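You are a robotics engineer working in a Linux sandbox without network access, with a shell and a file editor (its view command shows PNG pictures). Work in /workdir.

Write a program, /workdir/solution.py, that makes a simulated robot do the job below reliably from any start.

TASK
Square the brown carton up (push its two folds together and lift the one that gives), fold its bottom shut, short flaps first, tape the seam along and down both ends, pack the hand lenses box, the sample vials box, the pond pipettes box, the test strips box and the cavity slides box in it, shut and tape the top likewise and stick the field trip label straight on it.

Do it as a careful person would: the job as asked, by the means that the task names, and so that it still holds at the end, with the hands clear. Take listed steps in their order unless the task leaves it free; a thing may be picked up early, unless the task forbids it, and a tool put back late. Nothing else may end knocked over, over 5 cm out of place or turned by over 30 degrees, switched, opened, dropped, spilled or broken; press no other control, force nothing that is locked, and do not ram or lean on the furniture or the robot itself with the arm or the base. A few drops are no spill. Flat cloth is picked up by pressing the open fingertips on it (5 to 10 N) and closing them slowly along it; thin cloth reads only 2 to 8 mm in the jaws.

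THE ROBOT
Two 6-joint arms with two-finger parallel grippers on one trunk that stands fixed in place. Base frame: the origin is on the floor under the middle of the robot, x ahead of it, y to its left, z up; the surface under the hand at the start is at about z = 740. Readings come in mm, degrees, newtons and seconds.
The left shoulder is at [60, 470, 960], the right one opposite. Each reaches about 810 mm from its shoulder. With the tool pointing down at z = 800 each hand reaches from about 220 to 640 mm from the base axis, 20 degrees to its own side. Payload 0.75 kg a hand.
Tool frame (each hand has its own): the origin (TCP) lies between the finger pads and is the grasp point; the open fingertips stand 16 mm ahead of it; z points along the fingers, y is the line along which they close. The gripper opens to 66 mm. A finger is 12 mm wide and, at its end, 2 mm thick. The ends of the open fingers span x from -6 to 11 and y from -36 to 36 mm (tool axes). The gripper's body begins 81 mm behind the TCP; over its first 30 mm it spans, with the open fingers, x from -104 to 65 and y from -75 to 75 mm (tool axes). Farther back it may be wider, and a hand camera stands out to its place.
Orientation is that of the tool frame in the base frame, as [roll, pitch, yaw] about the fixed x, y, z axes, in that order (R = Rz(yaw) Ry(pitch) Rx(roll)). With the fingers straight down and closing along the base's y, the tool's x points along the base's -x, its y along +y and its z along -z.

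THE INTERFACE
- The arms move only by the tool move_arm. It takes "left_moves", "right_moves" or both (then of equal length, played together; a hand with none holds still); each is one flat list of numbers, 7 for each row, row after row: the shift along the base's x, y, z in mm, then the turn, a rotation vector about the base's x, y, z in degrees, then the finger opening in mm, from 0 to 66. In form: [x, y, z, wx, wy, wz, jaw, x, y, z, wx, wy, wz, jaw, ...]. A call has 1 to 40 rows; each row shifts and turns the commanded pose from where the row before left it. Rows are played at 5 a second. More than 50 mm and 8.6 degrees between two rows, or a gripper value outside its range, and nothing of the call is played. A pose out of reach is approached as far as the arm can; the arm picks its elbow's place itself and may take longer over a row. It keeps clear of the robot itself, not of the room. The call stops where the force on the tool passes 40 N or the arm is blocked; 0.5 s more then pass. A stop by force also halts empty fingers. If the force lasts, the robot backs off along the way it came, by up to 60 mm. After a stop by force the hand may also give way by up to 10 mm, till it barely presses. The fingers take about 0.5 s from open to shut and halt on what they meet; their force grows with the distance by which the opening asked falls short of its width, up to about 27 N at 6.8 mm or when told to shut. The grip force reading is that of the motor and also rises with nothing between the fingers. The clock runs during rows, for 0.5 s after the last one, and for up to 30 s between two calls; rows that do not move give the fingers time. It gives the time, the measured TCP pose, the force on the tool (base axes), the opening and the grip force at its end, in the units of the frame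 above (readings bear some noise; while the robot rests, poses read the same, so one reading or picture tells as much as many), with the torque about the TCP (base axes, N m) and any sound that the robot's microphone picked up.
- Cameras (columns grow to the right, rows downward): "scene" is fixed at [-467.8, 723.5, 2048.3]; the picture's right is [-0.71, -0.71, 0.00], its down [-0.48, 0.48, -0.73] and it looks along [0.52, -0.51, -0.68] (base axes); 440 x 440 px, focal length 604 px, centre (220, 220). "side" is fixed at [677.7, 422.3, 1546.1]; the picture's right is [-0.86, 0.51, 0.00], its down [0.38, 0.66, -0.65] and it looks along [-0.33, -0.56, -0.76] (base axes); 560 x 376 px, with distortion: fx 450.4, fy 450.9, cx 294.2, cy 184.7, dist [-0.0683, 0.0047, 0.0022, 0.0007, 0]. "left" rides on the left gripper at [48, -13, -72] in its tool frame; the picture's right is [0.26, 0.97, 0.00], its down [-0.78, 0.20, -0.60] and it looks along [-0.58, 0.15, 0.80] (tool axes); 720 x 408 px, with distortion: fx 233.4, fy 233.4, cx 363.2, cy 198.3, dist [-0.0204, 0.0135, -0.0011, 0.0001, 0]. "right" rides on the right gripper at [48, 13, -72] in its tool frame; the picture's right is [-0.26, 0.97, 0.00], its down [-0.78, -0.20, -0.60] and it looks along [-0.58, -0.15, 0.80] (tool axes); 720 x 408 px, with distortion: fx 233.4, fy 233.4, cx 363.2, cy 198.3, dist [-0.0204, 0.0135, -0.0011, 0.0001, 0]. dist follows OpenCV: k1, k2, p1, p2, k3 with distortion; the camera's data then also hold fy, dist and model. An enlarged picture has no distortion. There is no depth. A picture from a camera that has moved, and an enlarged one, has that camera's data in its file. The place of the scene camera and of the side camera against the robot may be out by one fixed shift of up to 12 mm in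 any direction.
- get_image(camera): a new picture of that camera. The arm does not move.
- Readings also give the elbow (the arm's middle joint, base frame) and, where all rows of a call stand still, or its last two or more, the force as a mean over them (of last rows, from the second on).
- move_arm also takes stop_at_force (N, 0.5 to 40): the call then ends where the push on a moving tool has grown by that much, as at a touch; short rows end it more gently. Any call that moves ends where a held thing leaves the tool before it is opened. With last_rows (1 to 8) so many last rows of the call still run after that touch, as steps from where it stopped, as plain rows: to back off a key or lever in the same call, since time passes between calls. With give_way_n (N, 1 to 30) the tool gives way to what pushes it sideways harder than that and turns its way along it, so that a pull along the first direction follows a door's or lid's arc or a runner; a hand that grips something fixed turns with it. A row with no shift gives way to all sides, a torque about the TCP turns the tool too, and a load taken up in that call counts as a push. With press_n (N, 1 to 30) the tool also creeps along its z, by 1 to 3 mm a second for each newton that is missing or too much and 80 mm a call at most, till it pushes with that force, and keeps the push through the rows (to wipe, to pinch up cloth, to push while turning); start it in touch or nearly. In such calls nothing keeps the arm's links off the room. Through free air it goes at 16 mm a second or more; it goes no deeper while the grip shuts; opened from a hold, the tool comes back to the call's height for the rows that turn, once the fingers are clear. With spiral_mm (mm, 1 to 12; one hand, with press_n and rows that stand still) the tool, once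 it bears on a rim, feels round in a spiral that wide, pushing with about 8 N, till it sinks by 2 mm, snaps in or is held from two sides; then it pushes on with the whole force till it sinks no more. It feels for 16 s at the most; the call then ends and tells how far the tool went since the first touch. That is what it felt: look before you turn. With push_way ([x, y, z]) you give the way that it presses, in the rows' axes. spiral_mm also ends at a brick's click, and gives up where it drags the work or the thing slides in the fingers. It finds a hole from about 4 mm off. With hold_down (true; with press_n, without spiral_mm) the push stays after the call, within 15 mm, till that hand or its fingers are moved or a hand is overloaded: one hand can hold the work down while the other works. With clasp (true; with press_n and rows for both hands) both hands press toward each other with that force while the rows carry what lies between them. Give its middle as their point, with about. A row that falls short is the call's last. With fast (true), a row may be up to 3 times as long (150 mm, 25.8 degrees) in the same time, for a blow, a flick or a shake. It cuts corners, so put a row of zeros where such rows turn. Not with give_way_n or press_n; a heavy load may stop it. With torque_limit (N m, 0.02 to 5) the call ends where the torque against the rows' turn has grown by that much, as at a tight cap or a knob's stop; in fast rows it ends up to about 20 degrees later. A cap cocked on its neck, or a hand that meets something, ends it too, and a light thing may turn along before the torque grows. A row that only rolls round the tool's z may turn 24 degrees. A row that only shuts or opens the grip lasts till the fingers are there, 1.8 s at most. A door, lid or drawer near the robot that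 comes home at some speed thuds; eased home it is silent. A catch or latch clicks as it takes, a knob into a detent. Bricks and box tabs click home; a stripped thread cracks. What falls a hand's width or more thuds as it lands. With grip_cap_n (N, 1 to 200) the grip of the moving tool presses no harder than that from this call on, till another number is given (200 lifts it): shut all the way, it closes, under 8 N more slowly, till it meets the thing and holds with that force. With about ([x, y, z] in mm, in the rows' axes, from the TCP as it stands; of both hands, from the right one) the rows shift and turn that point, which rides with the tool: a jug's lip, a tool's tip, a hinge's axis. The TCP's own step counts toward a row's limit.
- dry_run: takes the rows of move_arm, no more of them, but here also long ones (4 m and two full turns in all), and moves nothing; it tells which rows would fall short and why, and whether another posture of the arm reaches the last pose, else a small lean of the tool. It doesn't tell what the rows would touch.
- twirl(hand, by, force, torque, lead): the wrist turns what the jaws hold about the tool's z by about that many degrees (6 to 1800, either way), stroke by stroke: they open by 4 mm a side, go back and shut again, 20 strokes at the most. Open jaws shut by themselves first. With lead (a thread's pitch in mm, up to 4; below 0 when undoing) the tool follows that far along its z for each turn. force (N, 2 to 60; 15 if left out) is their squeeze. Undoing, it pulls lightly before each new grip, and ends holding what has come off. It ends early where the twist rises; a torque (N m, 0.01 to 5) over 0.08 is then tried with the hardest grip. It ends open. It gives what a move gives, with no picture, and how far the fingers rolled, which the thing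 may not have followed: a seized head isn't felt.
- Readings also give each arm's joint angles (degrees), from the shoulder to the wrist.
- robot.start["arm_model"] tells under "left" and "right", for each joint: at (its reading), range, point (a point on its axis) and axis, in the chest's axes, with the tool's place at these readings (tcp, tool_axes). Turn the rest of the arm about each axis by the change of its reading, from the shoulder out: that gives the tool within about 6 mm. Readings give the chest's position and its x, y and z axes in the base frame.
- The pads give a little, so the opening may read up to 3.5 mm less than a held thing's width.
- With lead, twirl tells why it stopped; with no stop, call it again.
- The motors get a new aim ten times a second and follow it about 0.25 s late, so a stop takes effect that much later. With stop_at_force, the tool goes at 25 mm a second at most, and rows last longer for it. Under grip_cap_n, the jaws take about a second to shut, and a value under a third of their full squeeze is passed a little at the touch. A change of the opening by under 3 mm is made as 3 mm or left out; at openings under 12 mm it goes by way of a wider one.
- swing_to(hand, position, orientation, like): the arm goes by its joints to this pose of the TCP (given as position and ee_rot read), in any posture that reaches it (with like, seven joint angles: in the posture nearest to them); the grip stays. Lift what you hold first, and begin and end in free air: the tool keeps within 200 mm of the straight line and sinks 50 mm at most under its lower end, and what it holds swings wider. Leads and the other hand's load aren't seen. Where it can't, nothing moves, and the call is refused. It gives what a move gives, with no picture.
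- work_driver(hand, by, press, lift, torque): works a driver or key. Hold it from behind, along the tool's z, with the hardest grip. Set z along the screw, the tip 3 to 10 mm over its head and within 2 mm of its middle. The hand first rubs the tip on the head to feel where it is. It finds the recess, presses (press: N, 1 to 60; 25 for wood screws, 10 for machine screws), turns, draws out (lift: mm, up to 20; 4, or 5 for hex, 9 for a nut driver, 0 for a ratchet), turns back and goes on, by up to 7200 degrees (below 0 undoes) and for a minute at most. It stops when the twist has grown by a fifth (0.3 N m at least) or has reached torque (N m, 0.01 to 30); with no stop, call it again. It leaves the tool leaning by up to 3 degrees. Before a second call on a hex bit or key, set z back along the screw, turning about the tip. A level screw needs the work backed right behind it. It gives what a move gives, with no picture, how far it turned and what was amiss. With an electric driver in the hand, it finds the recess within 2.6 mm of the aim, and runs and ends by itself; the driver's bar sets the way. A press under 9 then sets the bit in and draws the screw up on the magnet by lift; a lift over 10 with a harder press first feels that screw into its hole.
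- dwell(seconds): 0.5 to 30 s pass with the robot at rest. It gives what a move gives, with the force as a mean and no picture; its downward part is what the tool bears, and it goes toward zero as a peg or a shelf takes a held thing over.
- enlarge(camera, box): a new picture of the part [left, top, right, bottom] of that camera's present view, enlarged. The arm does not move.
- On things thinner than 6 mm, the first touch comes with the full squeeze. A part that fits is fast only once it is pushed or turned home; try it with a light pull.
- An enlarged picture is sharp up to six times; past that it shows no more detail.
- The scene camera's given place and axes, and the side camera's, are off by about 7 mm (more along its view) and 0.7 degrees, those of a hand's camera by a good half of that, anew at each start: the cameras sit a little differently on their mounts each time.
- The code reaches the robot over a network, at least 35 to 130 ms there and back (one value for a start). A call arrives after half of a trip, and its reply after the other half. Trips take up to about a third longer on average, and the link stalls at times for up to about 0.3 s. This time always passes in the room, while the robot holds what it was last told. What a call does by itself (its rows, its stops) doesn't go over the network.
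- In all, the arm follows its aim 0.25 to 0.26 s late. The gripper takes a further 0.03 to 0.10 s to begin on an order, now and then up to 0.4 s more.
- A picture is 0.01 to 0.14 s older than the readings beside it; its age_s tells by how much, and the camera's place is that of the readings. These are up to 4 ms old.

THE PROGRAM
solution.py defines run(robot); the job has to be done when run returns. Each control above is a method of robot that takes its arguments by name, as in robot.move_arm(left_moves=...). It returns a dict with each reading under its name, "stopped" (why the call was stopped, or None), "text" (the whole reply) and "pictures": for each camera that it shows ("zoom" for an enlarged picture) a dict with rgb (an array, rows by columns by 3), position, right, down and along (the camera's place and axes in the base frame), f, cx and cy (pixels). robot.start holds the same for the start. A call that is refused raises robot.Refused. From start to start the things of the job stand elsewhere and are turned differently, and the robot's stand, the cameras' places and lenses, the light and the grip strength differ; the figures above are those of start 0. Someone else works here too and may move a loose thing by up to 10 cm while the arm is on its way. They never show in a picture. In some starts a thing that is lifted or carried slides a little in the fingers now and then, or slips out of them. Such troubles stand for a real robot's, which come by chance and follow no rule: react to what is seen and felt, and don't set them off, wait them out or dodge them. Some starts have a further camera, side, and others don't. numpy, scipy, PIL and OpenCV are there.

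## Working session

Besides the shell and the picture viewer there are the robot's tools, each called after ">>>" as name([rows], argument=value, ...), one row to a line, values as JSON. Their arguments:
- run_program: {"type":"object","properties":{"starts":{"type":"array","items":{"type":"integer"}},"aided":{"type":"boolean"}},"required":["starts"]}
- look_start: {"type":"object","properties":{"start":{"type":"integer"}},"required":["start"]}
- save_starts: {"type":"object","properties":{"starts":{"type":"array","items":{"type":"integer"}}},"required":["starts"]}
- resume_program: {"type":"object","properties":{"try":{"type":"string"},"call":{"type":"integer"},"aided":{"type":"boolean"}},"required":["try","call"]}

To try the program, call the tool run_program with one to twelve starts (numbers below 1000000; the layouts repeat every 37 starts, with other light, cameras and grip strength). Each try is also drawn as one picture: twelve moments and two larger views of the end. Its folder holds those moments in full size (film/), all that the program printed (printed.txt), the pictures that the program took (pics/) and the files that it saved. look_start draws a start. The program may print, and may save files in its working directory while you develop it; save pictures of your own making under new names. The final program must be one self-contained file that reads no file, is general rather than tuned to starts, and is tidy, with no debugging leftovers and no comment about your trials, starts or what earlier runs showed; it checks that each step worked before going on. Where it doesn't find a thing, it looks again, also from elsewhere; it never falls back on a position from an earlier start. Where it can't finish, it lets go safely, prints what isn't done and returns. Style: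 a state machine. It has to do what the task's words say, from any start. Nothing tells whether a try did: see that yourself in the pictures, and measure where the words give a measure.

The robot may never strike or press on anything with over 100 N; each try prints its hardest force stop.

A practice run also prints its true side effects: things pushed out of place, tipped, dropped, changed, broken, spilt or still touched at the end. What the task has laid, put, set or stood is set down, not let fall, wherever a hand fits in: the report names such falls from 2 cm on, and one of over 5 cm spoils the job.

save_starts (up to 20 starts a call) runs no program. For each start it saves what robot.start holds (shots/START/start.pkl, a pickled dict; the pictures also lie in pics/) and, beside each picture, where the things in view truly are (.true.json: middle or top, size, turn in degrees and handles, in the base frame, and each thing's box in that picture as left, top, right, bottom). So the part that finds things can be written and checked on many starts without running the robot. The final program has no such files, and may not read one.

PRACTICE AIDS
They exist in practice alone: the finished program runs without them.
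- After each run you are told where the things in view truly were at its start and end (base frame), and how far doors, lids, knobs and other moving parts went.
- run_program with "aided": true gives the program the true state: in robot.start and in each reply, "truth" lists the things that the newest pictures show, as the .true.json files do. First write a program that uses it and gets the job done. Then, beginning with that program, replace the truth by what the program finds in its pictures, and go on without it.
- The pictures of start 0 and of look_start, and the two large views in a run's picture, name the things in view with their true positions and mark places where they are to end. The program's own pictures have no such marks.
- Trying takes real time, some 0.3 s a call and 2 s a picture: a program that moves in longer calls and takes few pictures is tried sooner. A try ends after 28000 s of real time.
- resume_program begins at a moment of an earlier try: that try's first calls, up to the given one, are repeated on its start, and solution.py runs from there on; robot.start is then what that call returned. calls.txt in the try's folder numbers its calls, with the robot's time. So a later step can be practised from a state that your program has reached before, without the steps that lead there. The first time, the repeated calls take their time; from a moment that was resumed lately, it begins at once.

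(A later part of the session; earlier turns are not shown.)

View /workdir/runs/082_start24/film.png

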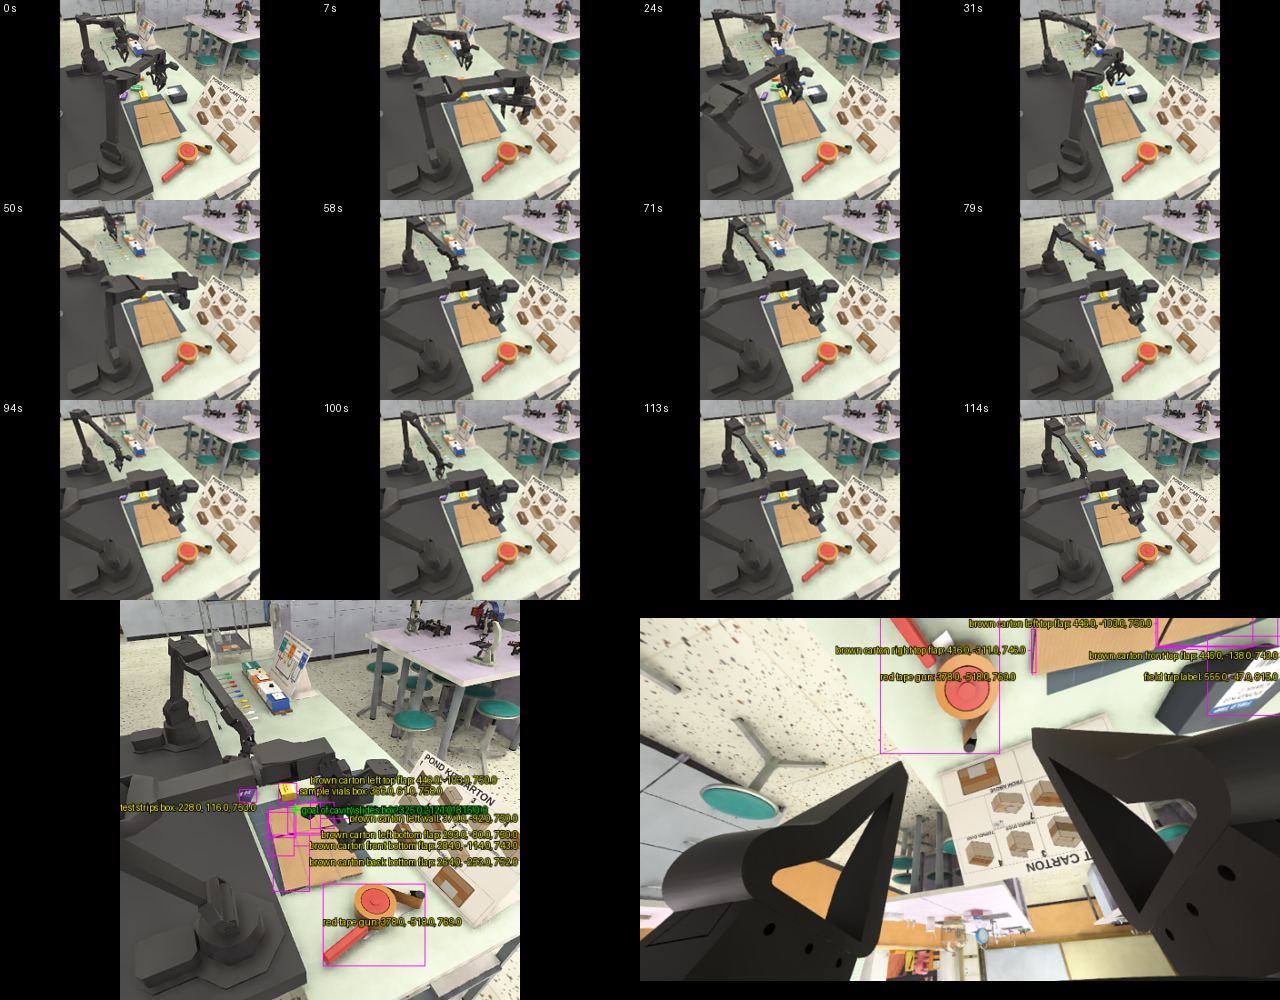

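```bash
cd /workdir; wc -l src/*.py
```

```text
   59 src/dev.py
   81 src/dev2.py
  107 src/dev_motion.py
    3 src/head.py
  426 src/job.py
  188 src/kin.py
   75 src/model.py
  149 src/moves.py
  177 src/rig.py
   87 src/room.py
  131 src/view.py
 1483 total
```

```bash
cd /workdir; cat src/head.py src/kin.py src/rig.py
```

```text
import itertools

import cv2
import numpy as np
from scipy.spatial.transform import Rotation

X, Y, Z = np.eye(3)
SIDE = {"left": -1.0, "right": 1.0}
SHOULDER = {"left": np.array([60.0, 470.0, 960.0]), "right": np.array([60.0, -470.0, 960.0])}
UPPER_ARM, FOREARM, HAND = np.array([59.55, 0.0, 300.0]), 300.0, 199.8
JOINT_LOW = np.array([-175.0, -104.0, 2.0, -175.0, -105.0, -175.0])
JOINT_HIGH = np.array([175.0, 70.0, 178.0, 175.0, 126.0, 175.0])


def vec(*values):
    return np.array(values, float)


def unit(v):
    return np.asarray(v, float) / np.linalg.norm(v)


def rot(axis, degrees):
    return from_rotvec(unit(axis) * degrees)


def rotvec(matrix):
    return np.degrees(Rotation.from_matrix(matrix).as_rotvec())


def from_rotvec(degrees):
    return cv2.Rodrigues(np.radians(np.asarray(degrees, float)))[0]


def pose(matrix=None, position=(0, 0, 0)):
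    T = np.eye(4)
    if matrix is not None:
        T[:3, :3] = matrix
    T[:3, 3] = position
    return T


def apply(T, points):
    return np.asarray(points, float) @ T[:3, :3].T + T[:3, 3]


def inverse(T):
    return pose(T[:3, :3].T, -T[:3, :3].T @ T[:3, 3])


def frame(z, x=None, y=None):
    """Axes with the given z and with x (or y) as near as can be to the given one."""
    z = unit(z)
    if x is None:
        x = np.cross(y, z)
    x = unit(x - z * np.dot(x, z))
    return np.column_stack([x, np.cross(z, x), z])


def heading(yaw, dip=0.0):
    a, d = np.radians(yaw), np.radians(dip)
    return vec(np.cos(a) * np.cos(d), np.sin(a) * np.cos(d), -np.sin(d))


def wrap(degrees, period=360.0):
    return (degrees + period / 2) % period - period / 2


def forward(hand, q):
    """Tool pose, elbow and wrist for six joint angles."""
    s = SIDE[hand]
    R = rot(Z, s * q[0]) @ rot(Y, q[1])
    elbow = SHOULDER[hand] + R @ UPPER_ARM
    R = R @ rot(Y, q[2])
    wrist = elbow + R[:, 2] * FOREARM
    R = R @ rot(Z, s * q[3]) @ rot(Y, q[4]) @ rot(Z, s * q[5])
    return pose(R, wrist + R[:, 2] * HAND), elbow, wrist


def postures(hand, T):
    """The joint angles, elbow up, that give this tool pose, whatever the joints' ranges."""
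    s = SIDE[hand]
    w = T[:3, 3] - T[:3, 2] * HAND - SHOULDER[hand]
    upper, span = np.linalg.norm(UPPER_ARM), np.linalg.norm(w)
    c = (span ** 2 - upper ** 2 - FOREARM ** 2) / (2 * upper * FOREARM)
    if abs(c) >= 1:
        return []
    bend = np.arccos(c)
    offset = np.arctan2(UPPER_ARM[0], UPPER_ARM[2])
    lean = np.arctan2(np.hypot(w[0], w[1]), w[2]) - np.arctan2(FOREARM * np.sin(bend), upper + FOREARM * c)
    q0, q1, q2 = np.degrees([np.arctan2(w[1], w[0]), lean - offset, bend + offset])
    M = (rot(Z, q0) @ rot(Y, q1 + q2)).T @ T[:3, :3]
    found = []
    for k in (1, -1):
        q4 = np.degrees(np.arctan2(k * np.hypot(M[0, 2], M[1, 2]), M[2, 2]))
        q3 = np.degrees(np.arctan2(k * M[1, 2], k * M[0, 2]))
        q5 = np.degrees(np.arctan2(k * M[2, 1], -k * M[2, 0]))
        found.append(vec(s * q0, q1, q2, s * q3, q4, s * q5))
    return found


def joint_margin(q):
    return min(np.min(q - JOINT_LOW), np.min(JOINT_HIGH - q), q[2] - 26.0, q[4] - 6.0)


def nearest_posture(hand, T, like):
    """The joint angles for T that go on from the angles `like`, or None if T is too far."""
    found = [like + wrap(q - like) for q in postures(hand, T)]
    return min(found, key=lambda q: np.abs(q - like).sum()) if found else None


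def blend(A, B, t):
    turn = from_rotvec(rotvec(B[:3, :3] @ A[:3, :3].T) * t)
    return pose(turn @ A[:3, :3], A[:3, 3] * (1 - t) + B[:3, 3] * t)


def gap(A, B):
    """Distance (mm) and angle (degrees) between two poses."""
    return np.linalg.norm(B[:3, 3] - A[:3, 3]), np.linalg.norm(rotvec(B[:3, :3] @ A[:3, :3].T))


def shifted(T, by):
    return pose(T[:3, :3], T[:3, 3] + by)


def aimed(yaw, dip=90.0, roll=0.0):
    """Tool axes that head `yaw` and dip below level; with no roll the hand camera is underneath."""
    return frame(heading(yaw, dip), x=-heading(yaw, dip - 90)) @ rot(Z, roll)


def placed(axes, point, at):
    """The pose with these axes that has its own `point` at the place `at`."""
    return pose(axes, np.asarray(at, float) - axes @ np.asarray(point, float))


def yaw_of(T):
    return np.degrees(np.arctan2(T[1, 0], T[0, 0]))


def bearing(hand, point):
    """The heading from a shoulder to a point."""
    x, y = point[:2] - SHOULDER[hand][:2]
    return np.degrees(np.arctan2(y, x))


def follow(hand, poses, q):
    """Joint angles through a list of poses, going on from q; None if one is too far."""
    track = []
    for T in poses:
        q = nearest_posture(hand, T, q)
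        if q is None:
            return None
        track.append(q)
    return track


def best_posture(hand, poses):
    """The joint angles for the first of these poses, and the degrees that the joints keep to spare through all."""
    fine = poses[:1] + [blend(A, B, t) for A, B in zip(poses, poses[1:]) for t in (0.5, 1.0)]
    found = postures(hand, poses[0])
    track = follow(hand, fine, found[0]) if found else None
    return (found[0], min(map(joint_margin, track))) if track else (None, -np.inf)


def sag(hand, q):
    """How far each joint hangs below its command under the arm's own weight (degrees)."""
    T, elbow, wrist = forward(hand, q)
    s, top = SIDE[hand], SHOULDER[hand]
    across, forearm = rot(Z, s * q[0])[:, 1], unit(wrist - elbow)
    masses = [(0.8, top + 0.7 * (elbow - top)), (0.73, elbow + 187 * forearm), (0.67, wrist + 82 * T[:3, 2])]

    def torque(axis, point, first):
        return sum(axis @ np.cross(at - point, -0.00981 * mass * Z) for mass, at in masses[first:])

    pitch = rot(forearm, s * q[3]) @ across
    return vec(0, 0.13 * torque(across, top, 0), 0.14 * torque(across, elbow, 1),
               0.7 * torque(s * forearm, wrist, 2), 0.2 * torque(pitch, wrist, 2), 0)


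GIVE = vec(0.72, 0.21, 0.18, 0.7, 0.3, 1.0)


def loaded(hand, T, *pushes):
    """The pose to command so that the soft arm stands at T while it exerts these forces, each at its point."""
    found = postures(hand, T)
    if not found:
        return T
    q = found[0]
    nudged = [forward(hand, q + d)[0] @ inverse(T) for d in np.eye(6) * 0.01]
    torques = sum(np.array([np.dot(apply(N, point) - point, force) for N in nudged]) for force, point in pushes)
    return forward(hand, q + GIVE * np.degrees(torques) / 10)[0]


HANDS = ("left", "right")
OPEN, SHUT = 66.0, 0.0
TIP = 16.0
TABLE = 740.0
LONGEST_ROW = 47.0, 8.2
FRICTION = vec(0.14, 0.75, 0.35, 0.22, 0.2, 0.17)


class Trouble(Exception):
    """A step has not worked."""


class Arm:
    """One arm: what its motors read, and where it truly is once its offsets are known."""

    def __init__(self, hand, reply):
        self.hand = hand
        self.offsets = np.zeros(6)
        self.mount = np.eye(4)
        self.jaw = OPEN
        self.update(reply)
        self.restart()

    def update(self, reply):
        turn = Rotation.from_euler("xyz", reply[self.hand + "_ee_rot"], degrees=True).as_matrix()
        self.read = pose(turn, reply[self.hand + "_position"])
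        rough = np.delete(np.array(reply[self.hand + "_joint angles"], float), 2)
        fine = nearest_posture(self.hand, self.read, rough)
        self.read_joints = fine if fine is not None and np.abs(fine - rough).max() < 0.3 else rough
        self.force = np.array(reply[self.hand + "_force"], float)
        self.width = reply[self.hand + "_grip_width"]
        self.squeeze = reply[self.hand + "_gripper_force"]

    def restart(self):
        """Takes the place where the arm stands as its command."""
        self.lead = np.zeros(6)
        self.aim = self.read_joints.copy()
        self.sent = self.aim - sag(self.hand, self.aim)
        self.told = forward(self.hand, self.sent)[0]

    def row_to(self, q):
        """The row that takes the command to these joint angles, rounded as the robot rounds it."""
        T = forward(self.hand, q)[0]
        shift, turn = (T - self.told)[:3, 3].round(1), rotvec(T[:3, :3] @ self.told[:3, :3].T).round(2)
        self.sent, self.told = q, pose(from_rotvec(turn) @ self.told[:3, :3], self.told[:3, 3] + shift)
        return [*shift.tolist(), *turn.tolist(), self.jaw]

    @property
    def joints(self):
        return self.read_joints + self.offsets

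    @property
    def pose(self):
        return forward(self.hand, self.joints)[0]

    @property
    def goal_joints(self):
        return self.aim + self.offsets

    @property
    def goal(self):
        return forward(self.hand, self.goal_joints)[0]


class Rig:
    """The robot, moved in true poses."""

    def __init__(self, robot):
        self.robot = robot
        self.arms = {hand: Arm(hand, robot.start) for hand in HANDS}
        self.left, self.right = self.arms["left"], self.arms["right"]
        self.sizes = {camera: np.shape(picture["rgb"])[1::-1] for camera, picture in robot.start["pictures"].items()}

    def call(self, name, **arguments):
        reply = getattr(self.robot, name)(**arguments)
        if "left_position" in reply:
            for arm in self.arms.values():
                arm.update(reply)
        return reply

    def play(self, tracks, **options):
        """Plays lists of joint angles, as the motors count them. Tells why it stopped, if it did."""
        arms, rows = [self.arms[hand] for hand in tracks], []
        last = np.array([arm.sent for arm in arms])
        for ends in map(np.array, zip(*tracks.values())):
            gaps = [gap(forward(hand, a)[0], forward(hand, b)[0]) for hand, a, b in zip(tracks, last, ends)]
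            rows += list(np.linspace(last, ends, 2 + int(np.max(np.array(gaps) / LONGEST_ROW)))[1:])
            last = ends
        for first in range(0, len(rows), 40):
            moves = {hand + "_moves": [] for hand in tracks}
            for row in rows[first:first + 40]:
                for arm, q in zip(arms, row):
                    moves[arm.hand + "_moves"] += arm.row_to(q)
            reply = self.call("move_arm", **moves, **options)
            why = reply["stopped"] or next((str(v) for key, v in reply.items() if "out of reach" in key), None)
            if why:
                for arm in arms:
                    arm.restart()
                return why
        return None

    def drive(self, tracks, hold=0, **options):
        """Plays lists of true joint angles, each joint commanded ahead by what its friction costs."""
        sent = {}
        for hand, track in tracks.items():
            arm, rows = self.arms[hand], []
            last = arm.goal_joints
            for q in track + [track[-1]] * hold:
                arm.lead = np.clip(arm.lead + 2 * (q - last), -FRICTION, FRICTION)
                arm.aim, last = q - arm.offsets, q
                rows.append(arm.aim - sag(hand, q) + arm.lead)
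            sent[hand] = rows
        return self.play(sent, **options)

    def move(self, left=None, right=None, step=30.0, turn=6.0, jaw=None, hold=0, **options):
        """Straight moves through a pose or a list of poses for each hand, in steps of so many mm and degrees a row."""
        paths = {hand: [p] if isinstance(p, np.ndarray) else list(p)
                 for hand, p in zip(HANDS, (left, right)) if p is not None}
        for hand, opening in (jaw or {}).items():
            self.arms[hand].jaw = float(opening)
            paths.setdefault(hand, [self.arms[hand].goal])
        tracks = {hand: [self.arms[hand].goal_joints] for hand in paths}
        at = {hand: self.arms[hand].goal for hand in paths}
        for leg in range(max(len(path) for path in paths.values())):
            to = {hand: path[min(leg, len(path) - 1)] for hand, path in paths.items()}
            gaps = np.array([gap(at[hand], to[hand]) for hand in paths]) / (step, turn)
            count = max(1, int(np.ceil(gaps.max() - 1e-6)))
            for hand, track in tracks.items():
                for k in range(1, count + 1):
                    q = nearest_posture(hand, blend(at[hand], to[hand], k / count), track[-1])
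                    if q is None or np.any(q < JOINT_LOW - 3) or np.any(q > JOINT_HIGH + 3):
                        raise Trouble(f"the {hand} arm cannot reach {to[hand][:3, 3].round()}")
                    track.append(q)
            at = to
        return self.drive({hand: track[1:] for hand, track in tracks.items()}, hold, **options)

    def sweep(self, hand, way, jaw=None):
        """Moves one arm by its joints through a list of true postures."""
        arm, track = self.arms[hand], []
        if jaw is not None:
            arm.jaw = float(jaw)
        for a, b in zip([arm.goal_joints] + way, way):
            poses = [forward(hand, q)[0] for q in np.linspace(a, b, 13)]
            gaps = np.array([gap(A, B) for A, B in zip(poses, poses[1:])]) / (38.0, 6.5)
            count = int(np.ceil(max(12 * gaps.max(), np.abs(b - a).max() / 9.0, 1)))
            track += list(np.linspace(a, b, count + 1)[1:])
        return self.drive({hand: track})

    def settle(self, *hands, tries=2, within=1.0):
        """Works off what the hands still lack of their goals."""
        for _ in range(tries):
            tracks = {}
            for hand in hands:
                arm = self.arms[hand]
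                if gap(arm.pose, arm.goal)[0] > within:
                    lack = np.clip(arm.goal_joints - arm.joints, -1.5, 1.5)
                    arm.lead = arm.lead + lack
                    tracks[hand] = [arm.sent + lack]
            if not tracks:
                return
            self.play(tracks)

    def grip(self, hand, opening, rows=3, **options):
        arm = self.arms[hand]
        arm.jaw = float(opening)
        self.play({hand: [arm.sent] * rows}, **options)
        return arm.width

    def look(self, hand, box=None):
        if box is None:
            picture = self.call("get_image", camera=hand)["pictures"][hand]
        else:
            box = np.clip(box, 0, self.sizes[hand] * 2)
            picture = self.call("enlarge", camera=hand, box=[int(v) for v in box])["pictures"]["zoom"]
        return View(picture, self.arms.get(hand))
```

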